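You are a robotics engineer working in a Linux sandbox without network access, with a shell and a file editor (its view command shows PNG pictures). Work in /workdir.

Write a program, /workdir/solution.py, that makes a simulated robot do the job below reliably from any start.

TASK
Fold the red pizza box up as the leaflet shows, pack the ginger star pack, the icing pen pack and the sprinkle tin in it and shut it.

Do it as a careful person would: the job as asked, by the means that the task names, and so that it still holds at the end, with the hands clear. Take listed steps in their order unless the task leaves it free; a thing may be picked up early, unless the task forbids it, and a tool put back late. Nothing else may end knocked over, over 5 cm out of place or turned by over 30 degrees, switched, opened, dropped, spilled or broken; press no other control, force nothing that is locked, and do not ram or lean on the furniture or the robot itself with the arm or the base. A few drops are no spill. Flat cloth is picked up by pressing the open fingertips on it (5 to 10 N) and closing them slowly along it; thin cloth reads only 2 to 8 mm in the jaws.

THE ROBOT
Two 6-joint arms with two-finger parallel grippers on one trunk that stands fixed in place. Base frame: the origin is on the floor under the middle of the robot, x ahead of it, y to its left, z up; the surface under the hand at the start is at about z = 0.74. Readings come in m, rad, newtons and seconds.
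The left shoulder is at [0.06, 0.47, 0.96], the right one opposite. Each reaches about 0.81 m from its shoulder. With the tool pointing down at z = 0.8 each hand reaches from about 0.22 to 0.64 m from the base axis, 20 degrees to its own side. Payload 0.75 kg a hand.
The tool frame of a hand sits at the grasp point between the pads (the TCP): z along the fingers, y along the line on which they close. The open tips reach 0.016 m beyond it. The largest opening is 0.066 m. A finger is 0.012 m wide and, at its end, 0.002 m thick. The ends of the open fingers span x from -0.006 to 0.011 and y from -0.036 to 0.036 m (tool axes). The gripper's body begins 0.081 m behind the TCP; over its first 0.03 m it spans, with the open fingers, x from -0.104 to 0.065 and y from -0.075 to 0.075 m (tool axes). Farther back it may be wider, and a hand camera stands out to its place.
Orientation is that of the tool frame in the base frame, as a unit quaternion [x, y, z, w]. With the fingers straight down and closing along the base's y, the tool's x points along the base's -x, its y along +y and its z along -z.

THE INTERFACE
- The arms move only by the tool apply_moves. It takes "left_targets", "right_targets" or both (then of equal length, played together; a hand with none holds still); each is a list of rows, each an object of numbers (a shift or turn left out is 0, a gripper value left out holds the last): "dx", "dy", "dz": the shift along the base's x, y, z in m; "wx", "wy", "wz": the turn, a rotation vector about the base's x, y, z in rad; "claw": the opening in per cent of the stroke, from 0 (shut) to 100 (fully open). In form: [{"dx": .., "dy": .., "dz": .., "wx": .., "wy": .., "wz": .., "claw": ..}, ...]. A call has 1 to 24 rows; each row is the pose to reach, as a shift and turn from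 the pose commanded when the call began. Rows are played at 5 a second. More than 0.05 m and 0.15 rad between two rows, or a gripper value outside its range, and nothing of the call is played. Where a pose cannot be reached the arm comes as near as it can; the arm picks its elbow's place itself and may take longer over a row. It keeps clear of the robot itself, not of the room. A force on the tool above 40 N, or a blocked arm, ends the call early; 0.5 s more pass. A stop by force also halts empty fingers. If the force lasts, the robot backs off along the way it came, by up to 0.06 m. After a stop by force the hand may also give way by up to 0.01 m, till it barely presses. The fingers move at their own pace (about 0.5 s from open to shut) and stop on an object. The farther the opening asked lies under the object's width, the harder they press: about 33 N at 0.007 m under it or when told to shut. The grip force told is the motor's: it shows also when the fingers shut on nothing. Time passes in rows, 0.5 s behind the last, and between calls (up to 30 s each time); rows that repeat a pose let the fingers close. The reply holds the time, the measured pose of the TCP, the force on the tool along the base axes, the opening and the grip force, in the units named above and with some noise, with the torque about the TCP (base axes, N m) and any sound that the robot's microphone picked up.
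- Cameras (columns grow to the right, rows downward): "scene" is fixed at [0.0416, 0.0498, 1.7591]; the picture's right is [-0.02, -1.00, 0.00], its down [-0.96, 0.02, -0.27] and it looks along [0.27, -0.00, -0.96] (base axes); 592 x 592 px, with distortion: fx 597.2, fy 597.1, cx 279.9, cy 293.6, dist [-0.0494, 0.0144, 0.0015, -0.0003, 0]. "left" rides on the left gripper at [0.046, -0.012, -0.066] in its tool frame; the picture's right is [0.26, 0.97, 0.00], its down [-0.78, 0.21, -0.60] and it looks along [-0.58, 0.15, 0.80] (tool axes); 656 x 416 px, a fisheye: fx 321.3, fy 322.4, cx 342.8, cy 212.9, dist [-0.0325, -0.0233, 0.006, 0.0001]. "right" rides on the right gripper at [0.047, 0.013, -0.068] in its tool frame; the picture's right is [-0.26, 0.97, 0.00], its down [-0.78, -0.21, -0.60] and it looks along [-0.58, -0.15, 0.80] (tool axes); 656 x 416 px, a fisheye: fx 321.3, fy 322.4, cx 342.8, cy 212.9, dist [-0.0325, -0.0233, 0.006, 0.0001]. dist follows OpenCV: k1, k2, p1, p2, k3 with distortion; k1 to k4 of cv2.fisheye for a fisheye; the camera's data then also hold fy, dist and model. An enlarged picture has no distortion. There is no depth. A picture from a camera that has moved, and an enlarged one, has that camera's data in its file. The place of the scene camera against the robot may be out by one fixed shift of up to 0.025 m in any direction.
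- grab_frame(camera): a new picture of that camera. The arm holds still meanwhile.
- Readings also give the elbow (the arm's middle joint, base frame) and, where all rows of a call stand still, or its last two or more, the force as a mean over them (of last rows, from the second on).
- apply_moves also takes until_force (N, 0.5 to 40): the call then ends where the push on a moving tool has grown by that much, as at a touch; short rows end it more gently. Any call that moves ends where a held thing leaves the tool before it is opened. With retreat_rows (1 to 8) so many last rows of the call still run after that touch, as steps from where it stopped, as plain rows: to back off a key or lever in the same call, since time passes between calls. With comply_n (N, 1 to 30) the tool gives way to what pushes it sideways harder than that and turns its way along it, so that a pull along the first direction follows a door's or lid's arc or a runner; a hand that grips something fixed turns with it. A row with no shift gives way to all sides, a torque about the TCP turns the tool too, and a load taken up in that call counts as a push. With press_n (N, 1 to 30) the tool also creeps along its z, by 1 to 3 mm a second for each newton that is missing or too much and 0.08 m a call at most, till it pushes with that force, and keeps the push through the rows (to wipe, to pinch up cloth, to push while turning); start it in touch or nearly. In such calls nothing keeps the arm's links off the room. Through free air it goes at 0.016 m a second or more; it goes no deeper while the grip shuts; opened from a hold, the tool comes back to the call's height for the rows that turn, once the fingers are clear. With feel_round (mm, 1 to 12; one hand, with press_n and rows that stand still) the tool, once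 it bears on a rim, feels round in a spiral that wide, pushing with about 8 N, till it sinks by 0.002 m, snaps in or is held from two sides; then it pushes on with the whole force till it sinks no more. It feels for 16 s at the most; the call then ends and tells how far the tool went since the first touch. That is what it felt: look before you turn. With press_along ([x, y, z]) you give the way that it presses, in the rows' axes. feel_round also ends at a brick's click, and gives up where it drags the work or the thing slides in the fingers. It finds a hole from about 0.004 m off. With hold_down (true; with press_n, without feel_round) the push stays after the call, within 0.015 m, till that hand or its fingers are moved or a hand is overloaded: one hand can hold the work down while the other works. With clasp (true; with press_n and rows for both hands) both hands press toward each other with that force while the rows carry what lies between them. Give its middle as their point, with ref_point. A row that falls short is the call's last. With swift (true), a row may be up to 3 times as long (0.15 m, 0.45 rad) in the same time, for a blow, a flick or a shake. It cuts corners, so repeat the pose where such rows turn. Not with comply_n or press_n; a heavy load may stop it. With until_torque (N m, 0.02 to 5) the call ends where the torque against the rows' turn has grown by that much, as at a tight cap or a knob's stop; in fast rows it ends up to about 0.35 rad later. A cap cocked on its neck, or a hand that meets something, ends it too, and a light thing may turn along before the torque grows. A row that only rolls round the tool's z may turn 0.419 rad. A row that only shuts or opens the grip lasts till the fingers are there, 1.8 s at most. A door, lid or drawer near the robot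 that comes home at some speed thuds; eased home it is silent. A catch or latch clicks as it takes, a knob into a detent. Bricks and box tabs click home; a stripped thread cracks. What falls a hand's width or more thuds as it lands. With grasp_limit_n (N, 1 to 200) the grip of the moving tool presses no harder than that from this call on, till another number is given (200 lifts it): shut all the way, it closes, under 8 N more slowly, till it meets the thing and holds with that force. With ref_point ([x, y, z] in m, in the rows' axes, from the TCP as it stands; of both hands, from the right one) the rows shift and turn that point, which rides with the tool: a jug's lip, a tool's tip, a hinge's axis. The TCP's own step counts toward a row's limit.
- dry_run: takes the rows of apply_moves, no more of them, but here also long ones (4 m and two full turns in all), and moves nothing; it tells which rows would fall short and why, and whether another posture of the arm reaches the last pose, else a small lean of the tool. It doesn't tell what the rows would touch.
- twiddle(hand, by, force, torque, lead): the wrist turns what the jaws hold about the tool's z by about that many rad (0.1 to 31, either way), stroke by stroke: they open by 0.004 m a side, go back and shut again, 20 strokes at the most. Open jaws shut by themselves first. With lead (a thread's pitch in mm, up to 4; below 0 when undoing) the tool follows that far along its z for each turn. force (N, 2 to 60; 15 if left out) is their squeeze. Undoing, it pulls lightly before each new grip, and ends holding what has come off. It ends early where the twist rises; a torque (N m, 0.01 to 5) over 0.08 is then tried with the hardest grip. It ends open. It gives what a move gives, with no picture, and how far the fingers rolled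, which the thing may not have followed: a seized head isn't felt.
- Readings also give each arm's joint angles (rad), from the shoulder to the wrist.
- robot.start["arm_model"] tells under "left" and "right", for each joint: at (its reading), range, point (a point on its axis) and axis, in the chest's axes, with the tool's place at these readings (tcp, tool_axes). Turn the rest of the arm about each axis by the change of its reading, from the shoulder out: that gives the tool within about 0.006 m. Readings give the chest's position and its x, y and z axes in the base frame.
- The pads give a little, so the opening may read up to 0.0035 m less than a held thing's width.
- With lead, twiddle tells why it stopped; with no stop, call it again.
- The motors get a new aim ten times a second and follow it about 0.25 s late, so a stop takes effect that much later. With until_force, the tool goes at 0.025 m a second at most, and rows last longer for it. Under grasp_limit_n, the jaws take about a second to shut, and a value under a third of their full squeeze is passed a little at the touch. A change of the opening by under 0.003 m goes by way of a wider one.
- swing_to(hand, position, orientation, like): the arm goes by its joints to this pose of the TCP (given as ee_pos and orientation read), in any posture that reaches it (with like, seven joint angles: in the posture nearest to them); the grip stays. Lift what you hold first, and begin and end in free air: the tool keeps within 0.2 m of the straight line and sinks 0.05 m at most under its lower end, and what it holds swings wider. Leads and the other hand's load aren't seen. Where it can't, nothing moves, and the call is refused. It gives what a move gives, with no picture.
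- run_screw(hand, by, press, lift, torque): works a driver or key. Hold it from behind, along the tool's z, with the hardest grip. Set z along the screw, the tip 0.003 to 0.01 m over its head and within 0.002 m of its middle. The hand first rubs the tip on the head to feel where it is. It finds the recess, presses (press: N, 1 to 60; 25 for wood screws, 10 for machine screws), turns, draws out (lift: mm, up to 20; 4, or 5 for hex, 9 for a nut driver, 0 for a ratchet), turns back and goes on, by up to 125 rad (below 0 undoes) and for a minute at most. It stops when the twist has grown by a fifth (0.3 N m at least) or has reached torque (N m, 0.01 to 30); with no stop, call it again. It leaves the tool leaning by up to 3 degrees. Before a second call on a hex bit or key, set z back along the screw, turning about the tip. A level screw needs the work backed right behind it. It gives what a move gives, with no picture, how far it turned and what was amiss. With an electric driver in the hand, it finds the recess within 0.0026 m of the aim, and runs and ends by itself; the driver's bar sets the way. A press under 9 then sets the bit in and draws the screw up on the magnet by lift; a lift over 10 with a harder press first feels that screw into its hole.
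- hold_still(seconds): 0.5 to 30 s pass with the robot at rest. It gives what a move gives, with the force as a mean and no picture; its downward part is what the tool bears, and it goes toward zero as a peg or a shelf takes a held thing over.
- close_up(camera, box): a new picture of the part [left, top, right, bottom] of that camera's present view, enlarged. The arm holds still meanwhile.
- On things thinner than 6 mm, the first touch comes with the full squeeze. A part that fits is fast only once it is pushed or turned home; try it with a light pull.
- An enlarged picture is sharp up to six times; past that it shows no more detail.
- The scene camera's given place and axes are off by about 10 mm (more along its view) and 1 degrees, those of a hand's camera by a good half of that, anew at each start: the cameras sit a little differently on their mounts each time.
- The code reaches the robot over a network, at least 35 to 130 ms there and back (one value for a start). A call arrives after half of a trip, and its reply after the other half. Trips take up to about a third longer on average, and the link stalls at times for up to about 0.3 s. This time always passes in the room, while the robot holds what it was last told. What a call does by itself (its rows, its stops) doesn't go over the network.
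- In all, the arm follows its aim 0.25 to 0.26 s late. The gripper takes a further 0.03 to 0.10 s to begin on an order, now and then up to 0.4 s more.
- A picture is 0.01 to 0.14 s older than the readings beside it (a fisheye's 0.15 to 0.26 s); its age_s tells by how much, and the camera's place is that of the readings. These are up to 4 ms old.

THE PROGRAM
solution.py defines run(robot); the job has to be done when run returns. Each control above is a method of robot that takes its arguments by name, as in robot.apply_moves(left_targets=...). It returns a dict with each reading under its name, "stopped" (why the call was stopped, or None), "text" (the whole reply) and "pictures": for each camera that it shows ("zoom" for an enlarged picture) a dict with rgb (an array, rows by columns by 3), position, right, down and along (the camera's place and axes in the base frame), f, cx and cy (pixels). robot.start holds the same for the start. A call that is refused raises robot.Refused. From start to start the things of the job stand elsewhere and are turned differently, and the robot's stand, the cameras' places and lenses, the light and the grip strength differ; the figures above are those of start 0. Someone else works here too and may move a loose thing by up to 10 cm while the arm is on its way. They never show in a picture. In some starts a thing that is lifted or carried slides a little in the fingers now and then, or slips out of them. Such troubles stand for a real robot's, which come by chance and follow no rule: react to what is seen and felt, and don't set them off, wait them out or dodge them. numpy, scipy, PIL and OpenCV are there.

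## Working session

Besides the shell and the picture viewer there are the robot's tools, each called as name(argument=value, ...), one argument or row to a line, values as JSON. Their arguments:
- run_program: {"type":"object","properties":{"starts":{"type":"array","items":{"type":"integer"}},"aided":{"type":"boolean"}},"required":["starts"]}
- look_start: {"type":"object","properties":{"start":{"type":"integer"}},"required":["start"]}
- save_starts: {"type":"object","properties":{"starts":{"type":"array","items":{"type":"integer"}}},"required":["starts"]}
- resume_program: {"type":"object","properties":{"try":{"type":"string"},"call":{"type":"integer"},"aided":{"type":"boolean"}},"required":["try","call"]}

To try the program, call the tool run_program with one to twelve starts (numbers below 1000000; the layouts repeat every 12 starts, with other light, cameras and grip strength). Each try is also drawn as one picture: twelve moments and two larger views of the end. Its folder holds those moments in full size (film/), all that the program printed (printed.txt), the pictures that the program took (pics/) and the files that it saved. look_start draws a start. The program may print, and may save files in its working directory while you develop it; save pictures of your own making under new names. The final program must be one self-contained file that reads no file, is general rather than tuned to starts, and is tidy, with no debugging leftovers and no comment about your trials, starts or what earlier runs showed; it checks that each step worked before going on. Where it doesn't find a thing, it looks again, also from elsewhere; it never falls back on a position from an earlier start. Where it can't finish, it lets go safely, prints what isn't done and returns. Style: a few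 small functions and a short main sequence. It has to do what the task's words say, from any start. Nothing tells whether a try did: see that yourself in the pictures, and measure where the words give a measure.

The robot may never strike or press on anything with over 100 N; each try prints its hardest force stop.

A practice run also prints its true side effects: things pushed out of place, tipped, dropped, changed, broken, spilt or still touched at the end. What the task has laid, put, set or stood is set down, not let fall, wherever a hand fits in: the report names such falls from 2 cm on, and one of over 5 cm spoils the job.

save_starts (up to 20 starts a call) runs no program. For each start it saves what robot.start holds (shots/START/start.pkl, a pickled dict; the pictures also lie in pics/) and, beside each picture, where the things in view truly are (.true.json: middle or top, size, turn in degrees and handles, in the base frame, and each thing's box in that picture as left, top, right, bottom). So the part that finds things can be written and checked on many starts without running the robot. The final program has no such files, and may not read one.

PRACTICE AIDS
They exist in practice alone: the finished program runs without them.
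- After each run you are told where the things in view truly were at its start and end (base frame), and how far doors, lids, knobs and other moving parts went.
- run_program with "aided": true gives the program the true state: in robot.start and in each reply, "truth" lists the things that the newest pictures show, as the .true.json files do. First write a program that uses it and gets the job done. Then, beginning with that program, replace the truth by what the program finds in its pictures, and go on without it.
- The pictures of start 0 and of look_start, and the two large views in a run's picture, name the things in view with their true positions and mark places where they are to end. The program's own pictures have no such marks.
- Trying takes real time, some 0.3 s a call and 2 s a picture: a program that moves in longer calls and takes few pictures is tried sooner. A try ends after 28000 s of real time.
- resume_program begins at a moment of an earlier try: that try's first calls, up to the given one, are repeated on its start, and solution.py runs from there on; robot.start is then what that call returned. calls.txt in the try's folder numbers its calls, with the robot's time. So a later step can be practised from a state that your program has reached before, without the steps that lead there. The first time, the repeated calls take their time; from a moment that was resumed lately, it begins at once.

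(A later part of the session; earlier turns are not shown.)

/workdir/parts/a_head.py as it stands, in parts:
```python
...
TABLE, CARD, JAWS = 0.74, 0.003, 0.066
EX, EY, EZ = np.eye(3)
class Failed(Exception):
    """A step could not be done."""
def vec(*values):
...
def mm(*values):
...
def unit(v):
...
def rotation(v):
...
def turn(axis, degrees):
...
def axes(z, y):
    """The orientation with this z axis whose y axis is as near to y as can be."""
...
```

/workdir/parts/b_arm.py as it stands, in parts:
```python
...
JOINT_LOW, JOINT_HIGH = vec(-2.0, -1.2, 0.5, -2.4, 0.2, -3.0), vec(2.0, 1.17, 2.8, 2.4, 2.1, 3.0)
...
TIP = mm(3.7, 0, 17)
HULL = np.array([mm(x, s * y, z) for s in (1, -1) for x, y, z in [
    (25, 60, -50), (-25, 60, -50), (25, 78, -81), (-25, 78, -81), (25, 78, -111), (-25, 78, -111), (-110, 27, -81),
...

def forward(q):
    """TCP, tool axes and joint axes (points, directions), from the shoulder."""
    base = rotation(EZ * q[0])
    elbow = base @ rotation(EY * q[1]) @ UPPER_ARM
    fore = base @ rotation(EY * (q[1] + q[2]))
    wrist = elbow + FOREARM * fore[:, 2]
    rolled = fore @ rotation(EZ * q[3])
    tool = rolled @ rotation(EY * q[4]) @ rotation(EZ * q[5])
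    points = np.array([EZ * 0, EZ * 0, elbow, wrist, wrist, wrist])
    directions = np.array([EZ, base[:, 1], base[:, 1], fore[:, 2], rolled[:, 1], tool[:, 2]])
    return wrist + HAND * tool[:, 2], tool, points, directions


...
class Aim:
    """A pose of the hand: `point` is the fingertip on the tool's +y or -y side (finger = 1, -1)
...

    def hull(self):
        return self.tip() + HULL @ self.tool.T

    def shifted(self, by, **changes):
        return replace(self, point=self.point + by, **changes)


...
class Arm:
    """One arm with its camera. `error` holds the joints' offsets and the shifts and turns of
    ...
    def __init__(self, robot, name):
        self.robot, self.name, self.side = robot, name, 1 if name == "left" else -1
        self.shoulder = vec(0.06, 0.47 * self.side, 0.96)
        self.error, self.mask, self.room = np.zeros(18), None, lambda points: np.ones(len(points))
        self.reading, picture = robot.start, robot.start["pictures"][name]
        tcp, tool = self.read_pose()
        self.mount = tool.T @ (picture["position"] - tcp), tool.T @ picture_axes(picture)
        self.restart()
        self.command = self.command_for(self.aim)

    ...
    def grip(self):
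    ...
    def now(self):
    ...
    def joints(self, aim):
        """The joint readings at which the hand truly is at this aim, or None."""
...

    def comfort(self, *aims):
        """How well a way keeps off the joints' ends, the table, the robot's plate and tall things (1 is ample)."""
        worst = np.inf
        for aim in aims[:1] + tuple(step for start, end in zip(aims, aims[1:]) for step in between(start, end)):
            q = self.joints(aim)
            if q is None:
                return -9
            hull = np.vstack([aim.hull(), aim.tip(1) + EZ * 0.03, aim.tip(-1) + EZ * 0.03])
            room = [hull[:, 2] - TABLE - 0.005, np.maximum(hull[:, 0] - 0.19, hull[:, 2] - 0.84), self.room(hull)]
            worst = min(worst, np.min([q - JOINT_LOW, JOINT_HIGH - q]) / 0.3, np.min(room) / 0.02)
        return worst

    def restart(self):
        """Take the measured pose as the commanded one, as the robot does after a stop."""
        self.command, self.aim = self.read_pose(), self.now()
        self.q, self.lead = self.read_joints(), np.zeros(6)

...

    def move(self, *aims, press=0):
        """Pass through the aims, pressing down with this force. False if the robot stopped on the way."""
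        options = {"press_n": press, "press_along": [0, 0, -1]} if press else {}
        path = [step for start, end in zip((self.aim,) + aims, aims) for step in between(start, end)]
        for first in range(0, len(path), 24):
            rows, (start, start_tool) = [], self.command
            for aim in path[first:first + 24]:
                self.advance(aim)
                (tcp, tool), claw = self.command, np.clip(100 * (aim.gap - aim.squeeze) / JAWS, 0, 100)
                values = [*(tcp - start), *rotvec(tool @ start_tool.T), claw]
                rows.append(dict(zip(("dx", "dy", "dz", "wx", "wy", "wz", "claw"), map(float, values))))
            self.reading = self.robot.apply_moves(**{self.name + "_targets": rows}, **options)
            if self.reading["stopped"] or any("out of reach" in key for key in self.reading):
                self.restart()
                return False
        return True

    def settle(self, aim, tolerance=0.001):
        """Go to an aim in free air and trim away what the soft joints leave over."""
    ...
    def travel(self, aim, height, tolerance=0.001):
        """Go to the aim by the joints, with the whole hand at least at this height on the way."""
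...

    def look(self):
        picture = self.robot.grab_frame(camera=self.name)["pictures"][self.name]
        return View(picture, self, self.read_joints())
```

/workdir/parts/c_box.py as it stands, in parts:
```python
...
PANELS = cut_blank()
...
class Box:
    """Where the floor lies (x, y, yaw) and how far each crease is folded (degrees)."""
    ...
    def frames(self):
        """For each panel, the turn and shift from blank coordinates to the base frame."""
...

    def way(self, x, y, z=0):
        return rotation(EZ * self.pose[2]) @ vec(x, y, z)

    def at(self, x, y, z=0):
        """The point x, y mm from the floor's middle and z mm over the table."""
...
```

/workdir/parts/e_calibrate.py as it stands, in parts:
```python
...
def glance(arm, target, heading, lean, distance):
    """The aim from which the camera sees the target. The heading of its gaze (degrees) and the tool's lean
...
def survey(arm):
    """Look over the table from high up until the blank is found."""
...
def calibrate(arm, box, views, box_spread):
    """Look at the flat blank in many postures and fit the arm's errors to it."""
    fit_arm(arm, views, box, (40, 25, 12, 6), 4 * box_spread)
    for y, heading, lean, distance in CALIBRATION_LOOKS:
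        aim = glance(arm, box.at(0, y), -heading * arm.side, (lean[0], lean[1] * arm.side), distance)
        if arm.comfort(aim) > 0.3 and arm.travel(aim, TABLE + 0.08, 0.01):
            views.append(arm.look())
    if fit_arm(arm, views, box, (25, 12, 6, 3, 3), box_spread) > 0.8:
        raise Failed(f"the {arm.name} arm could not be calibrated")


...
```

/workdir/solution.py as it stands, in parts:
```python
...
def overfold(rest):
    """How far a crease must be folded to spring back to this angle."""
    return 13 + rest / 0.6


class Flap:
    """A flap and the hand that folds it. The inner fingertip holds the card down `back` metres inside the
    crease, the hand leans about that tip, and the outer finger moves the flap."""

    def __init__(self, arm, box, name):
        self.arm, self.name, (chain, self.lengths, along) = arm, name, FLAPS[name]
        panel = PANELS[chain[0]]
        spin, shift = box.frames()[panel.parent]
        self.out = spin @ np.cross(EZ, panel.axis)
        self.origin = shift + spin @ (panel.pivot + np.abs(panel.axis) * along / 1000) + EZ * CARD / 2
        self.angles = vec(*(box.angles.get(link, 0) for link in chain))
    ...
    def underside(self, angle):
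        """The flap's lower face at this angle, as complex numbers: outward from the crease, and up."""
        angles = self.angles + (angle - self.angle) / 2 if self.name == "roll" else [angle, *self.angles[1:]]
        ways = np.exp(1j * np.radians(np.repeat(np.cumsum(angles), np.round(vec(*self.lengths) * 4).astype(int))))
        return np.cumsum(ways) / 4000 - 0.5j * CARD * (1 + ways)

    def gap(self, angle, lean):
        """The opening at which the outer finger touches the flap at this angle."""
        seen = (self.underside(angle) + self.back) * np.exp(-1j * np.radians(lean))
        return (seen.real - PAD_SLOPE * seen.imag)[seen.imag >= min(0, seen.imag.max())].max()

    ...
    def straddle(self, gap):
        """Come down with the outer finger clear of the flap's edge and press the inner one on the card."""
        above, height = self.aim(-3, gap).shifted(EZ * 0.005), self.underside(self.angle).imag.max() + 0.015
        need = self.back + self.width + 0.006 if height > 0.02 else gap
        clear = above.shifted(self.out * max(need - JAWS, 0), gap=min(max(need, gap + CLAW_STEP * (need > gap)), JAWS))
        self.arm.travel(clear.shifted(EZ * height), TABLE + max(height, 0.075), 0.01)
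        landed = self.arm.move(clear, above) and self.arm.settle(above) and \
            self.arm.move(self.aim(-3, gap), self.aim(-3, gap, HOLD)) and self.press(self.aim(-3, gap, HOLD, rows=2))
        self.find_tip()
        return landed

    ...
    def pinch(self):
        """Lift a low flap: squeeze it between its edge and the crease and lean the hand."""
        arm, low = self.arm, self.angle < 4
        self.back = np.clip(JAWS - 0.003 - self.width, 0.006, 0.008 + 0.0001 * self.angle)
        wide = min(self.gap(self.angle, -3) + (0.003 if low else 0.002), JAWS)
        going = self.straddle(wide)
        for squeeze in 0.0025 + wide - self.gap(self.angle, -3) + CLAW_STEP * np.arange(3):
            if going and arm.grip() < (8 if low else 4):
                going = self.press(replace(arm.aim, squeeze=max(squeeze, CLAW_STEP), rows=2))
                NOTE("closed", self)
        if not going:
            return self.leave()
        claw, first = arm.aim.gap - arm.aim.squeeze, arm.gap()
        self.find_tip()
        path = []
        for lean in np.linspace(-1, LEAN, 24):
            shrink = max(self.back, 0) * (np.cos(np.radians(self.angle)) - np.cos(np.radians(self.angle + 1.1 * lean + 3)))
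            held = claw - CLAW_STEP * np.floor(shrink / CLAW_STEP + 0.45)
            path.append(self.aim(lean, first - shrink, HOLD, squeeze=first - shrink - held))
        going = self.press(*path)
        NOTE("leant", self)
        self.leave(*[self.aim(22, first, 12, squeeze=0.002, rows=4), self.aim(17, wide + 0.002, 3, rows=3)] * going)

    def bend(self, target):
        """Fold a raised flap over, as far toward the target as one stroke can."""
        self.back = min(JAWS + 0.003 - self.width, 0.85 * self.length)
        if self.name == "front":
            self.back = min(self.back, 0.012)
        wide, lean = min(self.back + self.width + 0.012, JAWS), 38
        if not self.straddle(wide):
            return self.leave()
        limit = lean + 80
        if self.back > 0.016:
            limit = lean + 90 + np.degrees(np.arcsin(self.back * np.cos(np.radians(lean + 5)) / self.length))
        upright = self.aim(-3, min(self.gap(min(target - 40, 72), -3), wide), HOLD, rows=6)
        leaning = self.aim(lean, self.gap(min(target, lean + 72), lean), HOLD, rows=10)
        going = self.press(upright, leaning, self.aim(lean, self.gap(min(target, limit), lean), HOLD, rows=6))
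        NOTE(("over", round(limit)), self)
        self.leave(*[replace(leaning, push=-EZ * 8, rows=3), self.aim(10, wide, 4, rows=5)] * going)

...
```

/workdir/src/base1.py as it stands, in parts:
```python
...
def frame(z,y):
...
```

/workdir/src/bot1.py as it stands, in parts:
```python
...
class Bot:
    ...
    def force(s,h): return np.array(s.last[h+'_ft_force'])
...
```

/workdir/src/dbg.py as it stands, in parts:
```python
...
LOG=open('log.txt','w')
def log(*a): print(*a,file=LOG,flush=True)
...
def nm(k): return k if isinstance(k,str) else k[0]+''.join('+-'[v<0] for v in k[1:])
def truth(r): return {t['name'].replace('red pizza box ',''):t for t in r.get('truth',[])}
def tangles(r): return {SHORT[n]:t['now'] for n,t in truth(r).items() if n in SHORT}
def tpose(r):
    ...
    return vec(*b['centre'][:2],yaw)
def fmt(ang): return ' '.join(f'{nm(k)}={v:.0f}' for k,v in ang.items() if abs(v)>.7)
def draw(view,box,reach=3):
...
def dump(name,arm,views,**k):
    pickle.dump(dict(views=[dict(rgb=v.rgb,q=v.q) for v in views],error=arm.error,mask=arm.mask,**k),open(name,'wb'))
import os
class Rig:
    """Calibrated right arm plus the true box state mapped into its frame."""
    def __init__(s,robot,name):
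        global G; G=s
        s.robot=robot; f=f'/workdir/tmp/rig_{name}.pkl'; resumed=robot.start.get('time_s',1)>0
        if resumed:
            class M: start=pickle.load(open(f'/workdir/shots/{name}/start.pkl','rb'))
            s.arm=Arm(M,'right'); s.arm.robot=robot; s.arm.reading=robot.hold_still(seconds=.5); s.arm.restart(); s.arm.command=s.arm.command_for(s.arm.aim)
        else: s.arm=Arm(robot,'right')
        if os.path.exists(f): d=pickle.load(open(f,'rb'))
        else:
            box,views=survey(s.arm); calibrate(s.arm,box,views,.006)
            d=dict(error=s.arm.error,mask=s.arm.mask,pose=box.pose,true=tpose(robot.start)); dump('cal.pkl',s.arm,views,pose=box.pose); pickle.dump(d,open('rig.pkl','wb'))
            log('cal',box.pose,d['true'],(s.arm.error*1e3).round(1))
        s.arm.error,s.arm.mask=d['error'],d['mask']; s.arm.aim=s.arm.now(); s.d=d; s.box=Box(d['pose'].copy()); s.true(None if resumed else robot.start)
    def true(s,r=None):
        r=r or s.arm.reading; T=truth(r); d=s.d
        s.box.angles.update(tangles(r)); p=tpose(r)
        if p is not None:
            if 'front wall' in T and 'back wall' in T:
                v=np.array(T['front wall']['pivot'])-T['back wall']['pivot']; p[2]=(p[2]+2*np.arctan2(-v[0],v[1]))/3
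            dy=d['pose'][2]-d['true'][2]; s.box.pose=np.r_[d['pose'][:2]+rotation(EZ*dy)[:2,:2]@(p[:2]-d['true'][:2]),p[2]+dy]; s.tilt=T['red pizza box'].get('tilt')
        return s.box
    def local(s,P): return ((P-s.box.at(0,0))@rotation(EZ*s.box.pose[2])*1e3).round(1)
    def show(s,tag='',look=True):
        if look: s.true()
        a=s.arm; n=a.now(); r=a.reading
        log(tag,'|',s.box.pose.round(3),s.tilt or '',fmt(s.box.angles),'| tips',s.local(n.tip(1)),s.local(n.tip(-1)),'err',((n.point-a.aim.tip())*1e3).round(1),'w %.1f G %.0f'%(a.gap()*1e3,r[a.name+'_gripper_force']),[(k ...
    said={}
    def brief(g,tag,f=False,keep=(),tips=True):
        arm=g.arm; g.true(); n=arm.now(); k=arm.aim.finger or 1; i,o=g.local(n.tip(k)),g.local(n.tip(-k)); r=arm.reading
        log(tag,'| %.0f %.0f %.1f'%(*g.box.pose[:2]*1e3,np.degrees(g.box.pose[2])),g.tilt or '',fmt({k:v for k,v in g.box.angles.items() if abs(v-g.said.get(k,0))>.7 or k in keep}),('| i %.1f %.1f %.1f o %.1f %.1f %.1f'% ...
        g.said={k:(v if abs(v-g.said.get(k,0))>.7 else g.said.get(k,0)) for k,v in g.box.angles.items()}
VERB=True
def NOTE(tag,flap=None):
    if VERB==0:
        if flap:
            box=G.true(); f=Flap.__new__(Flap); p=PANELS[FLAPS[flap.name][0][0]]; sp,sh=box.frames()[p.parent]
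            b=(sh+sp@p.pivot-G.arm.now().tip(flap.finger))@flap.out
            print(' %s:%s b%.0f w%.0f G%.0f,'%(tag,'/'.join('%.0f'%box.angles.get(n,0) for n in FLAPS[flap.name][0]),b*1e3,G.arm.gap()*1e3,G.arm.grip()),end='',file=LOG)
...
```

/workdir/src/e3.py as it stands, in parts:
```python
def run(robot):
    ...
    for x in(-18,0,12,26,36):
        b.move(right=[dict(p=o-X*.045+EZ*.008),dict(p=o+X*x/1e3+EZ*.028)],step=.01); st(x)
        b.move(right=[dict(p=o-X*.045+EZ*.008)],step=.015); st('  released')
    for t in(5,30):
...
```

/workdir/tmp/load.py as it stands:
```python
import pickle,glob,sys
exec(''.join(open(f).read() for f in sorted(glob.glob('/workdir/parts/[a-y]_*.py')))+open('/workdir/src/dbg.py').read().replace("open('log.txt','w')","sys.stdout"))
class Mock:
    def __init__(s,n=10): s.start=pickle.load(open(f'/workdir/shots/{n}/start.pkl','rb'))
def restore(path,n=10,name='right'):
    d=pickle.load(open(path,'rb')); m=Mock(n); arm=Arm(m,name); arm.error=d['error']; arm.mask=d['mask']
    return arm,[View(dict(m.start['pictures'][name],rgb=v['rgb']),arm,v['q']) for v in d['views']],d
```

```bash
cd /workdir && cp -r parts parts_v1 && python3 - <<'E'
import re
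p='parts/b_arm.py'; s=open(p).read()
old=s[s.index("HULL = np.array"):s.index("def forward")]
new='''BODY = np.array([[(-25, -78, -111), (25, 78, -81)], [(-110, -27, -130), (25, 27, -81)], [(25, -35, -111), (68, 35, -60)],
                 [(-35, -35, -240), (35, 35, -111)], [(-25, -27, -81), (25, 27, -50)], [(-13, -15, -50), (16, 15, -18)]]) / 1000
CORNERS = np.mgrid[:2, :2, :2].reshape(3, -1).T
LATTICE = np.mgrid[:4, :4, :4].reshape(3, -1).T / 3


'''
s=s.replace(old,new)
old=s[s.index("    def hull(self):"):s.index("    def shifted")]
new='''    def blocks(self):
        """The hand without its fingertips, as blocks along the tool's axes from the middle between the tips."""
        blocks = BODY - TIP
        blocks[-2:, :, 1] += vec(-0.5, 0.5) * self.gap
        return blocks

    def hull(self, spread=CORNERS):
        low, high = self.blocks()[:, :, None].transpose(1, 0, 2, 3)
        return self.tip() + (low + (high - low) * spread).reshape(-1, 3) @ self.tool.T

    def distance(self, points):
        low, high = self.blocks()[:, :, None].transpose(1, 0, 2, 3)
        local = (points - self.tip()) @ self.tool
        return np.maximum(low - local, local - high).max(-1).min(initial=1)

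'''
s=s.replace(old,new)
s=s.replace('''self.error, self.mask, self.room = np.zeros(18), None, lambda points: np.ones(len(points))''','''self.error, self.mask, self.obstacles = np.zeros(18), None, np.zeros((0, 3))''')
old=s[s.index("    def comfort"):s.index("    def restart")]
new='''    def comfort(self, *aims, avoid=np.zeros((0, 3)), floor=-9):
        """How well the aims keep off the joints' ends, the table, the robot's plate, the obstacles and
        the points to avoid (1 is ample). The reckoning ends once it is below `floor`."""
        worst, last = 1.2, None
        for aim in aims:
            q = self.joints(aim)
            if q is None or last is not None and np.abs(q - last).max() > 2:
                return -9
            worst, last = min(worst, np.min([q - JOINT_LOW, JOINT_HIGH - q]) / 0.3), q
        for aim in aims:
            if worst < floor:
                break
            hull = aim.hull()
            room = [np.min(hull[:, 2]) - TABLE, np.maximum(hull[:, 0] - 0.19, hull[:, 2] - 0.84).min(),
                    aim.distance(self.obstacles), aim.distance(avoid)]
            worst = min(worst, min(room) / 0.015)
        return worst

'''
s=s.replace(old,new)
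s=s.replace('''    def move(self, *aims, press=0):
        """Pass through the aims, pressing down with this force. False if the robot stopped on the way."""
        options = {"press_n": press, "press_along": [0, 0, -1]} if press else {}
''','''    def move(self, *aims, press=0, **options):
        """Pass through the aims, pressing down with this force. False if the robot stopped on the way."""
        if press:
            options.update(press_n=press, press_along=[0, 0, -1])
''')
s=s.replace('''    def look(self):
''','''    def park(self, height=TABLE + 0.15):
        aim = Aim(vec(0.3, 0.4 * self.side, 0.98), axes(-EZ, EY))
        if np.linalg.norm(self.aim.tip() - aim.point) > 0.02:
            self.travel(aim, height, 0.05)

    def stances(self, target, leans):
        """Orientations of the tool that lean away from the shoulder by these angles, the least first."""
        out = unit((target - self.shoulder) * vec(1, 1, 0))
        for lean in leans:
            for heading in (0, -45, 45) if lean else (0,):
                pointing = turn(turn(EZ, heading) @ np.cross(out, EZ), lean) @ -EZ
                yield from (axes(pointing, turn(EZ, roll) @ out) for roll in range(0, 360, 45))

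    def look(self):
''')
s=s.rstrip('\n')+'''


def choose(options, avoid=np.zeros((0, 3))):
    """The most comfortable of the options (arm, aims, ...), the first one among equals, and its comfort."""
    best, most = None, -8
    for option in options:
        comfort = option[0].comfort(*option[1], avoid=avoid, floor=most)
        if comfort > most + 0.05:
            best, most = option, comfort
    return best, most
'''
open(p,'w').write(s)

p='parts/c_box.py'; s=open(p).read()
s=s.replace('''    def way(self''','''    def bent(self, angles):
        return Box(self.pose, {**self.angles, **angles})

    def rims(self):
        """Points on the rims of the panels that stand up from the table."""
        points = np.vstack([PANELS[name].rim[::3] @ spin.T + shift for name, (spin, shift) in self.frames().items()])
        return points[points[:, 2] > TABLE + 0.01]

    def way(self''')
open(p,'w').write(s)
E
cat > parts/f_fold.py <<'E'


# ---------------------------------------------------------------- folding with one hand

PAD_SLOPE, CLAW_STEP, HOLD, LEAN = 0.09, 0.0034, 18, 42
FLAPS = {"roll": (["top", "inner"], [7.1, 49.7], (0, 40, -40)), "flap": (["flap"], [44.3], (0, 30, -30)),
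         **{("side", s): ([("side", s)], [53.2], (0, -30, 30, -60, 60)) for s in (1, -1)},
         **{("wing", s): ([("wing", s)], [44], (-236, -260, -212)) for s in (1, -1)}}


def overfold(rest):
    """How far a crease must be folded to spring back to this angle."""
    return 13 + rest / 0.6


class Flap:
    """A flap and the hand that folds it. The inner fingertip holds the card down `back` metres inside the
    crease, the hand leans about that tip, and the outer finger moves the flap."""

    def __init__(self, arms, box, name):
        self.name, (chain, self.lengths, places) = name, FLAPS[name]
        panel = PANELS[chain[0]]
        spin, shift = box.frames()[panel.parent]
        self.out = spin @ np.cross(EZ, panel.axis)
        self.angles = vec(*(box.angles.get(link, 0) for link in chain))
        self.angle, self.length = self.angles.sum(), sum(self.lengths) / 1000
        self.width, self.back, options = self.underside(self.angle).real.max(), 0.007, []
        for along in places:
            self.origin = shift + spin @ (panel.pivot + np.abs(panel.axis) * along / 1000) + EZ * CARD / 2
            for self.finger in (1, -1):
                aims = [self.aim(lean, 0.055) for lean in (-3, 10, 25, LEAN)]
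                options += [(arm, aims, self.origin, self.finger) for arm in arms]
        option, self.comfort = choose(options, box.bent({link: 0 for link in chain}).rims())
        if option is None:
            raise Failed(f"the {name} is out of reach")
        self.arm, _, self.origin, self.finger = option

    def aim(self, lean, gap, push=0, **more):
        cos, sin = np.cos(np.radians(lean)), np.sin(np.radians(lean))
        tool = axes(sin * self.out - cos * EZ, -self.finger * (cos * self.out + sin * EZ))
        return Aim(self.origin - self.out * self.back, tool, gap, self.finger, -push * (EZ + 0.2 * self.out), **more)

    def underside(self, angle):
        """The flap's lower face at this angle, as complex numbers: outward from the crease, and up."""
        angles = np.cumsum(self.angles) + angle - self.angle
        ways = np.exp(1j * np.radians(np.repeat(angles, np.round(vec(*self.lengths) * 4).astype(int))))
        return np.cumsum(ways) / 4000 - 0.5j * CARD * (1 + ways)

    def gap(self, angle, lean):
        """The opening at which the outer finger touches the flap at this angle."""
        seen = (self.underside(angle) + self.back) * np.exp(-1j * np.radians(lean))
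        return (seen.real - PAD_SLOPE * seen.imag)[seen.imag >= min(0, seen.imag.max())].max()

    def press(self, *aims):
        return self.arm.move(*aims, press=HOLD)

    def straddle(self, gap):
        """Come down with the outer finger clear of the flap's edge and press the inner one on the card."""
        above, height = self.aim(-3, gap).shifted(EZ * 0.005), self.underside(self.angle).imag.max() + 0.015
        need = self.back + self.width + 0.006 if height > 0.02 else gap
        clear = above.shifted(self.out * max(need - JAWS, 0), gap=min(max(need, gap + CLAW_STEP * (need > gap)), JAWS))
        self.arm.travel(clear.shifted(EZ * height), TABLE + max(height, 0.075), 0.01)
        landed = self.arm.move(clear, above) and self.arm.settle(above) and \
            self.arm.move(self.aim(-3, gap), self.aim(-3, gap, HOLD)) and self.press(self.aim(-3, gap, HOLD, rows=2))
        self.find_tip()
        return landed

    def find_tip(self):
        self.back = (self.origin - self.arm.now().tip(self.finger)) @ self.out

    def leave(self, *aims):
        last = replace(aims[-1] if aims else self.arm.aim, push=EZ * 0, rows=1)
        for _ in range(3):
            if self.arm.move(*aims, last, last.shifted(0.03 * (EZ - last.tool[:, 2]))):
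                break
            aims, last = (), self.arm.aim.shifted(EZ * 0.005, gap=JAWS, rows=3)

    def pinch(self):
        """Lift a low flap: squeeze it between its edge and the crease and lean the hand."""
        arm, low = self.arm, self.angle < 4
        self.back = np.clip(JAWS - 0.003 - self.width, 0.006, 0.008 + 0.0001 * self.angle)
        wide = min(self.gap(self.angle, -3) + (0.003 if low else 0.002), JAWS)
        going = self.straddle(wide)
        for squeeze in 0.0025 + wide - self.gap(self.angle, -3) + CLAW_STEP * np.arange(3):
            if going and arm.grip() < (8 if low else 4):
                going = self.press(replace(arm.aim, squeeze=max(squeeze, CLAW_STEP), rows=2))
                NOTE("closed", self)
        if not going:
            return self.leave()
        claw, first = arm.aim.gap - arm.aim.squeeze, arm.gap()
        self.find_tip()
        path = []
        for lean in np.linspace(-1, LEAN, 24):
            shrink = max(self.back, 0) * (np.cos(np.radians(self.angle)) - np.cos(np.radians(self.angle + 1.1 * lean + 3)))
            held = claw - CLAW_STEP * np.floor(shrink / CLAW_STEP + 0.45)
            path.append(self.aim(lean, first - shrink, HOLD, squeeze=first - shrink - held))
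        going = self.press(*path)
        NOTE("leant", self)
        self.leave(*[self.aim(22, first, 12, squeeze=0.002, rows=4), self.aim(17, wide + 0.002, 3, rows=3)] * going)

    def bend(self, target):
        """Fold a raised flap over, as far toward the target as one stroke can."""
        self.back = min(JAWS + 0.003 - self.width, 0.85 * self.length)
        wide, lean = min(self.back + self.width + 0.012, JAWS), 38
        if not self.straddle(wide):
            return self.leave()
        limit = lean + 80
        if self.back > 0.016:
            limit = lean + 90 + np.degrees(np.arcsin(self.back * np.cos(np.radians(lean + 5)) / self.length))
        upright = self.aim(-3, min(self.gap(min(target - 40, 72), -3), wide), HOLD, rows=6)
        leaning = self.aim(lean, self.gap(min(target, lean + 72), lean), HOLD, rows=10)
        over = self.aim(lean, self.gap(min(target, limit), lean), HOLD, rows=6)
        going = self.press(upright, leaning, over) and self.press(replace(over, squeeze=CLAW_STEP, rows=2))
        NOTE(("over", round(limit)), self)
        self.leave(*[replace(leaning, push=-EZ * 8, rows=3), self.aim(10, wide, 4, rows=5)] * going)
E
cat > parts/g_pair.py <<'E'


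# ---------------------------------------------------------------- folding with two hands

ABOVE_WALLS = TABLE + 0.085
FINGER_RINGS = np.array([mm(x, y * (1.5 + 0.41 * h), -h) for h in range(0, 50, 3)
                         for x in (-4.8 - 0.35 * h, 4.8 + 0.21 * h) for y in (1, -1)])


def swept(aims):
    return np.vstack([aim.hull(LATTICE) for aim in aims])


def hold_down(arm, points, avoid):
    """Press the box down at one of the points, keeping clear of the points to avoid."""
    options = ((arm, [Aim(point, tool, 0)]) for point in points for tool in arm.stances(point, (0, 15, 30, 45)))
    option, comfort = choose(options, avoid)
    NOTE(("hold", round(comfort, 1)))
    if comfort < 0:
        raise Failed(f"the {arm.name} hand finds no place to hold the box")
    aim = option[1][0]
    aim = aim.shifted(EZ * 0.0048 * abs(aim.tool[2, 0]))
    arm.travel(aim.shifted(EZ * 0.008), ABOVE_WALLS, 0.002)
    pressed = replace(aim, push=-EZ * 12)
    arm.move(aim, pressed) and arm.move(replace(pressed, rows=3), press=12, hold_down=True)


def let_go(arm):
    arm.move(arm.aim.shifted(EZ * 0.01, push=EZ * 0, rows=2), arm.aim.shifted(EZ * 0.05, push=EZ * 0, rows=1))


def ear_push(box, name, angle, tool):
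    """The shut fingers against the outside of an ear that is turned to this angle."""
    _, s, e = name
    spin, shift = box.bent({name: angle}).frames()[name]
    fingers = FINGER_RINGS @ tool.T @ spin
    depth = fingers[s * fingers[:, 0] < 0.018, 2].max() + CARD / 2
    return Aim(shift + spin @ (mm(115 * s, 119 * e, 0) - EZ * depth), tool, 0)


def plan_ear(arms, box, name, target):
    """The hand and the aims that sweep an ear in and let it spring back gently."""
    first = box.angles.get(name, 0) - 15
    angles = np.r_[np.linspace(first, target, 25), np.linspace(target, target / 2 - 10, 10)]
    options = ((arm, [ear_push(box, name, angle, tool) for angle in np.linspace(first, target, 5)])
               for arm in arms for tool in arm.stances(box.at(81 * name[1], 83 * name[2]), (0, 10, 20, 30)))
    (arm, aims), comfort = choose(options)
    NOTE(("ear", round(comfort, 1)))
    return arm, [ear_push(box, name, angle, aims[0].tool) for angle in angles]


def sweep_ear(arm, aims):
    if arm.travel(aims[0], ABOVE_WALLS, 0.003) and arm.move(*aims[:25], aims[24]):
        NOTE("swept")
        arm.move(*aims[25:])
    let_go(arm)


class Chain:
    """A row of panels that one hand moves while the other holds the floor. Points in the row's middle plane
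    are complex numbers: outward from its first crease, and up."""

    def __init__(self, box, names, lengths, finger, across=0):
        panel = PANELS[names[0]]
        self.box, self.names, self.lengths, self.finger = box, names, mm(*lengths), finger
        self.origin = box.at(across, panel.pivot[1] * 1000, CARD * 500)
        self.out, self.angles = box.way(*np.cross(EZ, panel.axis)), vec(*(box.angles.get(name, 0) for name in names))

    def face(self, angles, short=0.0):
        """The point on the outside of the last panel, this far short of its end."""
        ways = np.exp(1j * np.radians(np.cumsum(angles)))
        return ways @ self.lengths[:len(ways)] - ways[-1] * (short + 0.5j * CARD)

    def aim(self, point, lean, gap=JAWS, outer=False, **more):
        """The inner or the outer fingertip at this point, with the fingers pointing inward by the lean."""
        cos, sin = np.cos(np.radians(lean)), np.sin(np.radians(lean))
        tool = axes(-sin * self.out - cos * EZ, self.finger * (sin * EZ - cos * self.out))
        return Aim(self.origin + self.out * point.real + EZ * point.imag, tool, gap,
                   -self.finger if outer else self.finger, **more)

    def scoop(self, angles, lean=45):
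        """The outer finger under the end of the row."""
        tip = self.face(angles) - 0.018 * np.exp(1j * np.radians(max(sum(angles), 85 - lean)))
        return self.aim(complex(tip.real, max(tip.imag, 0.005)), lean, outer=True)

    def raising(self, fold):
        """The aims that scoop the row up till its first panel stands and the next is folded this far."""
        first, second, *rest = self.angles
        start = self.scoop(self.angles)
        aims = [start.shifted(self.out * 0.026), replace(start, rows=4)]
        aims += [self.scoop([angle, second, *rest]) for angle in np.linspace(first, 92, 22)]
        return aims + [self.scoop([92, angle, *rest]) for angle in np.linspace(second, max(fold, second), 9)]

    def space(self, *poses):
        return np.vstack([self.box.bent(dict(zip(self.names, angles))).rims() for angles in poses])


def front_stages(chain):
    """The aims that raise the front wall, roll the inner wall over the ears and squeeze it home."""
    top, inner = max(chain.angles[1], 55), chain.angles[2]
    over = [chain.aim(chain.face([92, top, inner], 0.016), 45, 0, outer=True, rows=5),
            chain.aim(chain.face([92, 75, inner], 0.016), 20, 0, rows=6),
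            chain.aim(chain.face([91, 90, max(inner, 5)], 0.016), 0, 0.058, rows=7)]
    tips = [chain.face([90, 90, angle], 0.016) for angle in (25, 40, 55, 70, 80, 90) if angle > inner]
    down = [chain.aim(tip, 0, 0.0025 - tip.real, push=-EZ * 3, rows=3) for tip in tips]
    return chain.raising(top), over, down, [replace(down[-1], squeeze=0.008, rows=4)]


def fold_front(arms, box):
    """Raise the front wall and lock the inner wall over the ears."""
    chains = [Chain(box, ["front", "top", "inner"], [52.9, 7.1, 49.7], finger) for finger in (1, -1)]
    (arm, aims, chain), comfort = choose((arm, sum(front_stages(c), [])[::3], c) for c in chains for arm in arms)
    NOTE(("front", round(comfort, 1)))
    holder, = (other for other in arms if other is not arm)
    arm.park()
    avoid = np.vstack([swept(aims[-9:]), chain.space((90, 0, 0), (90, 45, 0), (90, 90, 0))])
    hold_down(holder, [box.at(0, y, 3) for y in (-20, -45)], avoid)
    stages = front_stages(chain)
    going = arm.travel(stages[0][0], TABLE + 0.02 + max(chain.face(chain.angles).imag, 0.065))
    for aims in stages:
        for i in range(0, len(aims), 6 if len(aims) > 9 else 1):
            going = going and arm.move(*aims[i:i + (6 if len(aims) > 9 else 1)])
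            NOTE("front")
    arm.move(replace(arm.aim, point=arm.aim.tip(), finger=0, gap=max(arm.gap(), 0.025), squeeze=0, push=EZ * 0, rows=3))
    NOTE("opened")
    let_go(arm)
    let_go(holder)
E
grep -n "room" parts/*.py
```

```text
parts/b_arm.py:155:            room = [np.min(hull[:, 2]) - TABLE, np.maximum(hull[:, 0] - 0.19, hull[:, 2] - 0.84).min(),
parts/b_arm.py:157:            worst = min(worst, min(room) / 0.015)
```

```bash
cd /workdir && cat >> parts/g_pair.py <<'E'


def lid_chains(box):
    return [Chain(box, ["back", "lid"], [53, 163.2], finger) for finger in (1, -1)]


def lid_lift(box, finger):
    """The aims that raise the flat lid by its flap."""
    frames = [box.bent({"back": angle}).frames()["flap"] for angle in np.linspace(box.angles.get("back", 0), 44, 14)]
    return [Aim(shift + spin @ mm(0, -327, 0), axes(spin[:, 1], finger * spin[:, 2]), CARD, squeeze=0.003)
            for spin, shift in frames]


def lid_push(chain):
    """The aims that bring the lid over, till one finger holds it ajar and the other backs the back wall."""
    return chain.raising(45) + [chain.aim(chain.face([92, 45], 0.085), 45, rows=7),
                                chain.aim(chain.face([90, 55], 0.107), 45, rows=4)]


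def lid_tuck(box, finger):
    """The aims that take the lid's front corner between the fingers, steer the flap in and press the lid shut."""
    chain, flap = Chain(box, ["back", "lid", "flap"], [53, 163.2, 44.3], finger), box.angles["flap"]
    states = [(55, flap - 25, 0.04), (55, flap, 0.04), (55, 112, 0.04), (62, 112, 0.026), (68, 110, 0.026),
              (73, 107, 0.026), (81, 101, 0.026)]
    aims = [chain.aim(chain.face([90, lid, flap], 0.022), -45, gap, rows=3) for lid, flap, gap in states]
    return aims + [chain.aim(chain.face([90, 81], 0.018), 0, 0.026, True, rows=9),
                   chain.aim(chain.face([90, 90], 0.018), 0, 0.026, True, push=-EZ * 8, rows=6)]


def shut_lid(arms, box):
    (arm, aims, chain), comfort = choose((arm, lid_push(c)[::2], c) for c in lid_chains(box) for arm in arms)
    NOTE(("push", round(comfort, 1)))
    holder, = (other for other in arms if other is not arm)
    arm.park()
    avoid = np.vstack([swept(aims[-6:]), chain.space((90, 30), (90, 45), (90, 55))])
    hold_down(holder, [box.at(0, 83, 56)], avoid)
    if box.angles.get("back", 0) < 10:
        (_, aims), comfort = choose((arm, lid_lift(box, finger)) for finger in (1, -1))
        NOTE(("lift", round(comfort, 1)))
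        arm.travel(replace(aims[0], gap=0.03, squeeze=0), ABOVE_WALLS)
        arm.move(replace(aims[0], rows=4))
        arm.move(*aims)
        NOTE("lifted")
        arm.move(*aims[:5:-1], replace(aims[5], gap=0.03, squeeze=0, rows=3))
        let_go(arm)
        NOTE("released")
        LOOK(arm, box)
    chain = Chain(box, chain.names, chain.lengths * 1000, chain.finger)
    aims = lid_push(chain)
    arm.travel(aims[0], TABLE + 0.07 + chain.face(chain.angles).imag)
    for i in range(0, len(aims), 6):
        arm.move(*aims[i:i + 6])
        NOTE("lid")
    holder.move(holder.aim.shifted(EZ * 0.004, push=EZ * 0, rows=2), holder.aim.shifted(box.way(0, 0.07, 0.03), push=EZ * 0))
    (_, aims), comfort = choose(((holder, lid_tuck(box, finger)) for finger in (1, -1)), swept([arm.aim]))
    NOTE(("tuck", round(comfort, 1)))
    holder.travel(aims[0].shifted(box.way(0, 0.04, 0)), 0, 0.01)
    holder.settle(aims[0])
    for aim in aims[1:]:
        holder.move(aim)
        NOTE("tuck")
    let_go(holder)
    arm.move(arm.aim.shifted(box.way(0, -0.02, 0.05)))
E
cat > parts/h_place.py <<'E'


# ---------------------------------------------------------------- moving the box

def drag_box(arms, box, goal):
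    """Slide the box to the goal (x, y) with the fingertips pressed on it."""
    way = vec(*(goal - box.pose[:2]), 0)
    points = [box.at(0, y, 3) for y in (0, -40, 40, -200, 160)]
    options = ((arm, [Aim(point, tool, 0), Aim(point + 1.1 * way, tool, 0)])
               for point in points for arm in arms for tool in arm.stances(point, (0, 15, 30)))
    (arm, (start, end)), _ = choose(options, box.rims())
    MAKE_WAY(arm)
    arm.travel(start.shifted(EZ * 0.008), ABOVE_WALLS, 0.004)
    arm.move(start, replace(start, push=-EZ * 15))
    arm.move(replace(end, push=unit(way) * 6 - EZ * 15, rows=max(int(np.linalg.norm(way) / 0.015), 4)), press=15)
    let_go(arm)


def carry_box(arms, box, goal):
    """Take the box by a raised side and slide it to the goal (x, y, yaw)."""
    count = int(np.abs((goal - box.pose) / vec(0.012, 0.012, 0.04)).max()) + 3

    def grips(s, y, lean, finger, steps):
        for pose in np.linspace(box.pose, goal, steps):
            moved = Box(pose)
            yield Aim(moved.at(81.5 * s, y, 36), axes(moved.way(0, lean, -1), moved.way(finger, 0)), CARD, squeeze=0.003)

    ways = [(s, y, lean, finger) for lean in (0, 0.3, -0.3) for y in (0, -40, 40) for s in (1, -1) for finger in (1, -1)
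            if box.angles.get(("side", s), 0) > 60]
    (arm, _, way), _ = choose((arm, list(grips(*way, 3)), way) for way in ways for arm in arms)
    aims = list(grips(*way, count))
    MAKE_WAY(arm)
    arm.travel(replace(aims[0], gap=0.05, squeeze=0), ABOVE_WALLS, 0.002)
    arm.move(replace(aims[0], rows=5))
    arm.move(*aims, aims[-1], replace(aims[-1], gap=0.05, squeeze=0, rows=4))
    let_go(arm)
E
python3 - <<'E'
p='/workdir/parts/e_calibrate.py'; s=open(p).read()
s=s.replace("aim = glance(arm, box.at(0, y), -heading","aim = glance(arm, box.at(0, y if arm.side < 0 else 30 - 0.7 * y), -heading")
open(p,'w').write(s)
p='/workdir/src/dbg.py'; s=open(p).read()
a=s.index("import os\nclass Rig"); 
s=s[:a]+'''import os
def which(robot):
    for d in os.listdir('/workdir/shots'):
        st=pickle.load(open(f'/workdir/shots/{d}/start.pkl','rb'))
        if np.allclose(st['right_ee_pos'],robot.start['right_ee_pos'],atol=.003) and abs(st['pictures']['right']['f']-robot.start['pictures']['right']['f'])<.01: return d
    return 'x'
class Rig:
    """Calibrated arms plus the true box state mapped into their frame."""
    def __init__(s,robot):
        global G; G=s
        s.robot=robot; s.name=which(robot); f=f'/workdir/tmp/rig2_{s.name}.pkl'; s.arms=s.right,s.left=Arm(robot,'right'),Arm(robot,'left'); s.last=s.right; s.shots=[]
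        if os.path.exists(f) and s.name!='x': d=pickle.load(open(f,'rb'))
        else:
            s.left.park(); box,views=survey(s.right); calibrate(s.right,box,views,.006); dump('cal.pkl',s.right,views,pose=box.pose); s.right.park()
            _,views=survey(s.left)
            try: calibrate(s.left,box,views,1e-5)
            except Failed as e: log(e)
            dump('call.pkl',s.left,views,pose=box.pose); s.left.park()
            d=dict(error=[a.error for a in s.arms],mask=[a.mask for a in s.arms],pose=box.pose,true=tpose(robot.start)); pickle.dump(d,open('rig.pkl','wb'))
            log('cal',s.name,box.pose,d['true'],'t=%.0f'%s.left.reading['time_s']); [log((a.error*1e3).round(0)) for a in s.arms]
        for a,e,m in zip(s.arms,d['error'],d['mask']): a.error,a.mask=e,m; a.aim=a.now()
        s.d=d; s.box=Box(d['pose'].copy()); s.true(robot.start)
    def true(s,r=None):
        r=r or s.last.reading; T=truth(r); d=s.d
        s.box.angles.update(tangles(r)); p=tpose(r); s.things={k:t for k,t in T.items() if k in('ginger star pack','icing pen pack','sprinkle tin')}
        if p is not None:
            if 'front wall' in T and 'back wall' in T:
                v=np.array(T['front wall']['pivot'])-T['back wall']['pivot']; p[2]=(p[2]+2*np.arctan2(-v[0],v[1]))/3
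            dy=d['pose'][2]-d['true'][2]; s.box.pose=np.r_[d['pose'][:2]+rotation(EZ*dy)[:2,:2]@(p[:2]-d['true'][:2]),p[2]+dy]; s.tilt=T['red pizza box'].get('tilt')
        return s.box
    def local(s,P): return ((P-s.box.at(0,0))@rotation(EZ*s.box.pose[2])*1e3).round(1)
    said={}
    def brief(g,tag,keep=(),tips=True):
        arm=g.last; g.true(); n=arm.now(); k=arm.aim.finger or 1; i,o=g.local(n.tip(k)),g.local(n.tip(-k)); r=arm.reading
        log(tag,'| %.0f %.0f %.1f'%(*g.box.pose[:2]*1e3,np.degrees(g.box.pose[2])),g.tilt or '',fmt({k:v for k,v in g.box.angles.items() if abs(v-g.said.get(k,0))>1.5 or k in keep},0),
            ('| %s %.0f %.0f %.0f / %.0f %.0f e%s G%.0f F%s'%(arm.name[0],*i,*o[1:],((n.point-arm.aim.tip())@rotation(EZ*g.box.pose[2])*1e3).round().astype(int),arm.grip(),np.round(r[arm.name+'_ft_force']).astype(int)))*tips)
        g.said={k:(v if abs(v-g.said.get(k,0))>1.5 or k in keep else g.said.get(k,0)) for k,v in g.box.angles.items()}
    def shot(g,arm,tag=''):
        v=arm.look(); g.true(); g.shots.append(dict(jpg=cv2.imencode('.png',v.rgb)[1],q=v.q,arm=arm.name,pose=g.box.pose.copy(),angles=dict(g.box.angles),tag=tag,things=g.things,other=[a.now() for a in g.arms if a is not arm][0].__dict__))
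    def save(g): pickle.dump(dict(shots=g.shots,d=g.d,name=g.name),open('shots.pkl','wb'))
VERB=True
def NOTE(tag,flap=None):
    if flap:
        box=Box(G.box.pose,dict(G.box.angles)); G.true(); p=PANELS[FLAPS[flap.name][0][0]]; sp,sh=G.box.frames()[p.parent]
        b=(sh+sp@p.pivot-flap.arm.now().tip(flap.finger))@flap.out
        print(' %s:%s b%.0f w%.0f G%.0f,'%(tag if isinstance(tag,str) else tag[1],'/'.join('%.0f'%G.box.angles.get(n,0) for n in FLAPS[flap.name][0]),b*1e3,flap.arm.gap()*1e3,flap.arm.grip()),end='',file=LOG)
    elif isinstance(tag,tuple): log('  plan',*tag)
    else: G.brief('  '+str(tag))
def LOOK(arm,box): G.true(); box.pose=G.box.pose.copy(); box.angles.update(G.box.angles)
def MAKE_WAY(arm): [a.park() for a in G.arms if a is not arm]
def copy(g): g.true(); return Box(g.box.pose.copy(),dict(g.box.angles))
_move=Arm.move
T0=time.time(); log('began',time.strftime('%H:%M:%S'))
def _m(self,*aims,**k):
    ok=_move(self,*aims,**k)
    if 'G' in globals(): G.last=self
    if not ok: log('  STOP',self.name,(self.reading['stopped'] or '')[:110],[str(self.reading[k])[:90] for k in self.reading if 'reach' in k])
    t=self.reading['text']
    for w in('click','thud','crack'):
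        if w in t: log('  SOUND',t[max(t.find(w)-40,0):t.find(w)+40].replace('\\n',' '),[k for k in self.reading if w in str(self.reading[k]) and k not in('text','truth','pictures')])
    return ok
Arm.move=_m
def stamp(g): return 't=%.0f/%.0f'%(g.last.reading['time_s'],time.time()-T0)
def tfold(g,name,rest,tries=9,shots=False):
    for k in range(tries):
        f=Flap(g.arms,copy(g),name)
        if f.angle>rest: break
        MAKE_WAY(f.arm)
        if f.angle<30: f.pinch()
        else: f.bend(overfold(rest+6))
        g.brief(' => %s %s %s%+d c=%.1f'%(nm(name),stamp(g),f.arm.name[0],f.finger,f.comfort),keep=FLAPS[name][0],tips=False)
        if shots: f.arm.move(f.arm.aim.shifted(EZ*.05)); g.shot(f.arm,nm(name))
'''
s=s.replace("def fmt(ang): return ' '.join(f'{nm(k)}={v:.0f}' for k,v in ang.items() if abs(v)>.7)","def fmt(ang,m=.7): return ' '.join(f'{nm(k)}={v:.0f}' for k,v in ang.items() if abs(v)>=m)")
open(p,'w').write(s)
E
cat > tmp/plan.py <<'E'
exec(open('/workdir/tmp/load.py').read())
m=Mock(10); arms=[Arm(m,'right'),Arm(m,'left')]
def NOTE(tag,f=None): global LAST; LAST=tag
import sys
for x,y,yaw in eval(sys.argv[1]):
    t=time.time(); b=Box(vec(x,y,np.radians(yaw))); out=[]
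    def fl(b,n):
        try: f=Flap(arms,b,n); out.append('%s %s%+d %.1f'%(nm(n),f.arm.name[0],f.finger,f.comfort))
        except Failed: out.append(nm(n)+' X')
    for s in(1,-1): fl(b,('side',s))
    b=b.bent({('side',1):82,('side',-1):82})
    for e in(-1,1):
        for s in(1,-1):
            a,aims=plan_ear(arms,b,('ear',s,e),160); out.append('e%+d%+d %s %.1f/%.0f'%(s,e,a.name[0],LAST[1],np.degrees(np.arccos(-aims[0].tool[2,2]))))
    b=b.bent({('ear',s,e):85 for s in(1,-1) for e in(1,-1)}); fl(b,'roll'); b=b.bent({'top':22})
    chains = [Chain(b, ["front", "top", "inner"], [52.9, 7.1, 49.7], finger) for finger in (1, -1)]
    o,c=choose((arm, sum(front_stages(c), [])[::3], c) for c in chains for arm in arms); out.append('front %s %.1f'%(o and o[0].name[0],c))
    b=b.bent({'front':90,'top':90,'inner':90})
    for n in(('wing',1),('wing',-1),'flap'): fl(b,n)
    b=b.bent({('wing',1):85,('wing',-1):85,'flap':80})
    o,c=choose((arms[0], lid_lift(b, finger)) for finger in (1, -1)); out.append('lift %.1f'%c)
    o,c=choose((arms[0], lid_push(c)[::2], c) for c in lid_chains(b.bent({'back':14}))); out.append('push %.1f'%c)
    o,c=choose(((arms[1], lid_tuck(b, finger)) for finger in (1, -1))); out.append('tuck %.1f'%c)
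    print(x,y,yaw,' | '.join(out),'%.1fs'%(time.time()-t))
E
python3 tmp/plan.py "[(x,y,0) for x in(.37,.4,.43) for y in(-.1,-.05,0)]+[(.4,-.05,a) for a in(-22,-10,10,22,37)]"
```

```text
began 23:31:18
0.37 -0.1 0 side+ r+1 1.0 | side- r+1 -0.3 | e+1-1 r 1.2/0 | e-1-1 r 1.2/0 | e+1+1 l 0.7/30 | e-1+1 r 1.2/10 | roll X | front l 0.2 | wing+ r+1 0.2 | wing- r+1 -0.1 | flap r+1 1.2 | lift 1.2 | push 1.2 | tuck 0.2 2.8s
0.37 -0.05 0 side+ r+1 0.6 | side- r+1 -0.3 | e+1-1 r 1.2/0 | e-1-1 r 1.2/0 | e+1+1 l 1.1/20 | e-1+1 l 1.2/0 | roll l+1 -0.3 | front l 1.0 | wing+ r+1 0.5 | wing- r+1 -0.1 | flap r+1 1.2 | lift 1.2 | push 1.2 | tuck 1.1 2.7s
0.37 0 0 side+ r+1 0.0 | side- r+1 -0.3 | e+1-1 r 1.2/10 | e-1-1 r 1.2/0 | e+1+1 l 1.2/10 | e-1+1 l 1.2/0 | roll l+1 0.4 | front l 1.2 | wing+ r+1 0.8 | wing- r+1 -0.1 | flap r+1 1.2 | lift 1.2 | push 1.2 | tuck 1.2 2.9s
0.4 -0.1 0 side+ r+1 0.7 | side- r+1 1.1 | e+1-1 r 1.2/0 | e-1-1 r 1.2/0 | e+1+1 l 0.7/30 | e-1+1 r 1.2/10 | roll X | front None -8.0 | wing+ r+1 0.3 | wing- r+1 0.7 | flap r+1 1.2 | lift 1.2 | push 1.2 | tuck -8.0 2.8s
0.4 -0.05 0 side+ r+1 0.3 | side- r+1 0.8 | e+1-1 r 1.2/10 | e-1-1 r 1.2/0 | e+1+1 l 0.9/20 | e-1+1 l 1.2/10 | roll l+1 -0.3 | front l 0.7 | wing+ r+1 0.6 | wing- r+1 0.9 | flap r+1 1.2 | lift 1.2 | push 1.2 | tuck 0.8 2.9s
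0.4 0 0 side+ X | side- r+1 0.3 | e+1-1 r 1.2/20 | e-1-1 r 1.2/0 | e+1+1 l 1.2/20 | e-1+1 l 1.2/0 | roll l+1 0.2 | front l 1.2 | wing+ r+1 0.9 | wing- r+1 1.2 | flap r+1 1.2 | lift 1.2 | push 1.2 | tuck 1.2 2.6s
0.43 -0.1 0 side+ r+1 0.3 | side- r+1 0.8 | e+1-1 r 1.2/10 | e-1-1 r 1.2/0 | e+1+1 l 0.4/30 | e-1+1 r 1.2/10 | roll X | front None -8.0 | wing+ r+1 0.5 | wing- r+1 0.9 | flap r+1 1.2 | lift 1.2 | push 1.2 | tuck -8.0 2.5s
0.43 -0.05 0 side+ r+1 -0.6 | side- r+1 0.5 | e+1-1 r 1.2/20 | e-1-1 r 1.2/0 | e+1+1 l 0.7/30 | e-1+1 l 1.2/10 | roll X | front l 0.4 | wing+ r+1 0.6 | wing- r+1 1.1 | flap r+1 1.2 | lift 1.2 | push 1.2 | tuck 0.5 2.6s
0.43 0 0 side+ X | side- r+1 -0.0 | e+1-1 r 1.0/20 | e-1-1 r 1.2/0 | e+1+1 l 1.0/20 | e-1+1 l 1.2/0 | roll l+1 -0.2 | front l 1.0 | wing+ r+1 0.8 | wing- r+1 1.2 | flap r+1 1.2 | lift 1.1 | push 1.2 | tuck 1.1 2.9s
0.4 -0.05 -22 side+ r+1 0.9 | side- r-1 0.7 | e+1-1 r 1.2/0 | e-1-1 r 1.2/0 | e+1+1 l 0.4/30 | e-1+1 l 1.2/10 | roll l+1 -0.3 | front l 0.3 | wing+ r+1 1.1 | wing- r-1 -1.5 | flap r+1 0.6 | lift 0.5 | push 0.2 | tuck 0.4 3.0s
0.4 -0.05 -10 side+ r+1 0.6 | side- r-1 0.8 | e+1-1 r 1.2/0 | e-1-1 r 1.2/0 | e+1+1 l 0.7/30 | e-1+1 l 1.2/10 | roll l+1 -0.3 | front l 0.6 | wing+ r+1 0.8 | wing- r+1 -0.3 | flap r+1 1.1 | lift 1.0 | push 1.1 | tuck 0.7 3.1s
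0.4 -0.05 10 side+ r+1 -0.3 | side- r+1 0.6 | e+1-1 r 1.1/20 | e-1-1 r 1.2/0 | e+1+1 l 1.1/20 | e-1+1 r 1.2/30 | roll l+1 -0.4 | front l 0.8 | wing+ r+1 0.3 | wing- r+1 1.0 | flap r+1 1.2 | lift 1.2 | push 1.2 | tuck 0.8 2.9s
0.4 -0.05 22 side+ l-1 -0.3 | side- r+1 0.4 | e+1-1 r 1.0/20 | e-1-1 r 1.2/0 | e+1+1 l 1.2/30 | e-1+1 r 1.2/10 | roll X | front l -0.0 | wing+ X | wing- r+1 0.8 | flap r+1 1.2 | lift 1.2 | push 1.2 | tuck 0.1 2.8s
0.4 -0.05 37 side+ l-1 0.2 | side- l+1 0.2 | e+1-1 r 0.6/30 | e-1-1 r 1.2/0 | e+1+1 l 1.2/10 | e-1+1 r 1.2/0 | roll r-1 -0.3 | front l -1.6 | wing+ X | wing- r+1 -0.1 | flap r+1 0.9 | lift 0.6 | push -0.7 | tuck -8.0 2.1s
```

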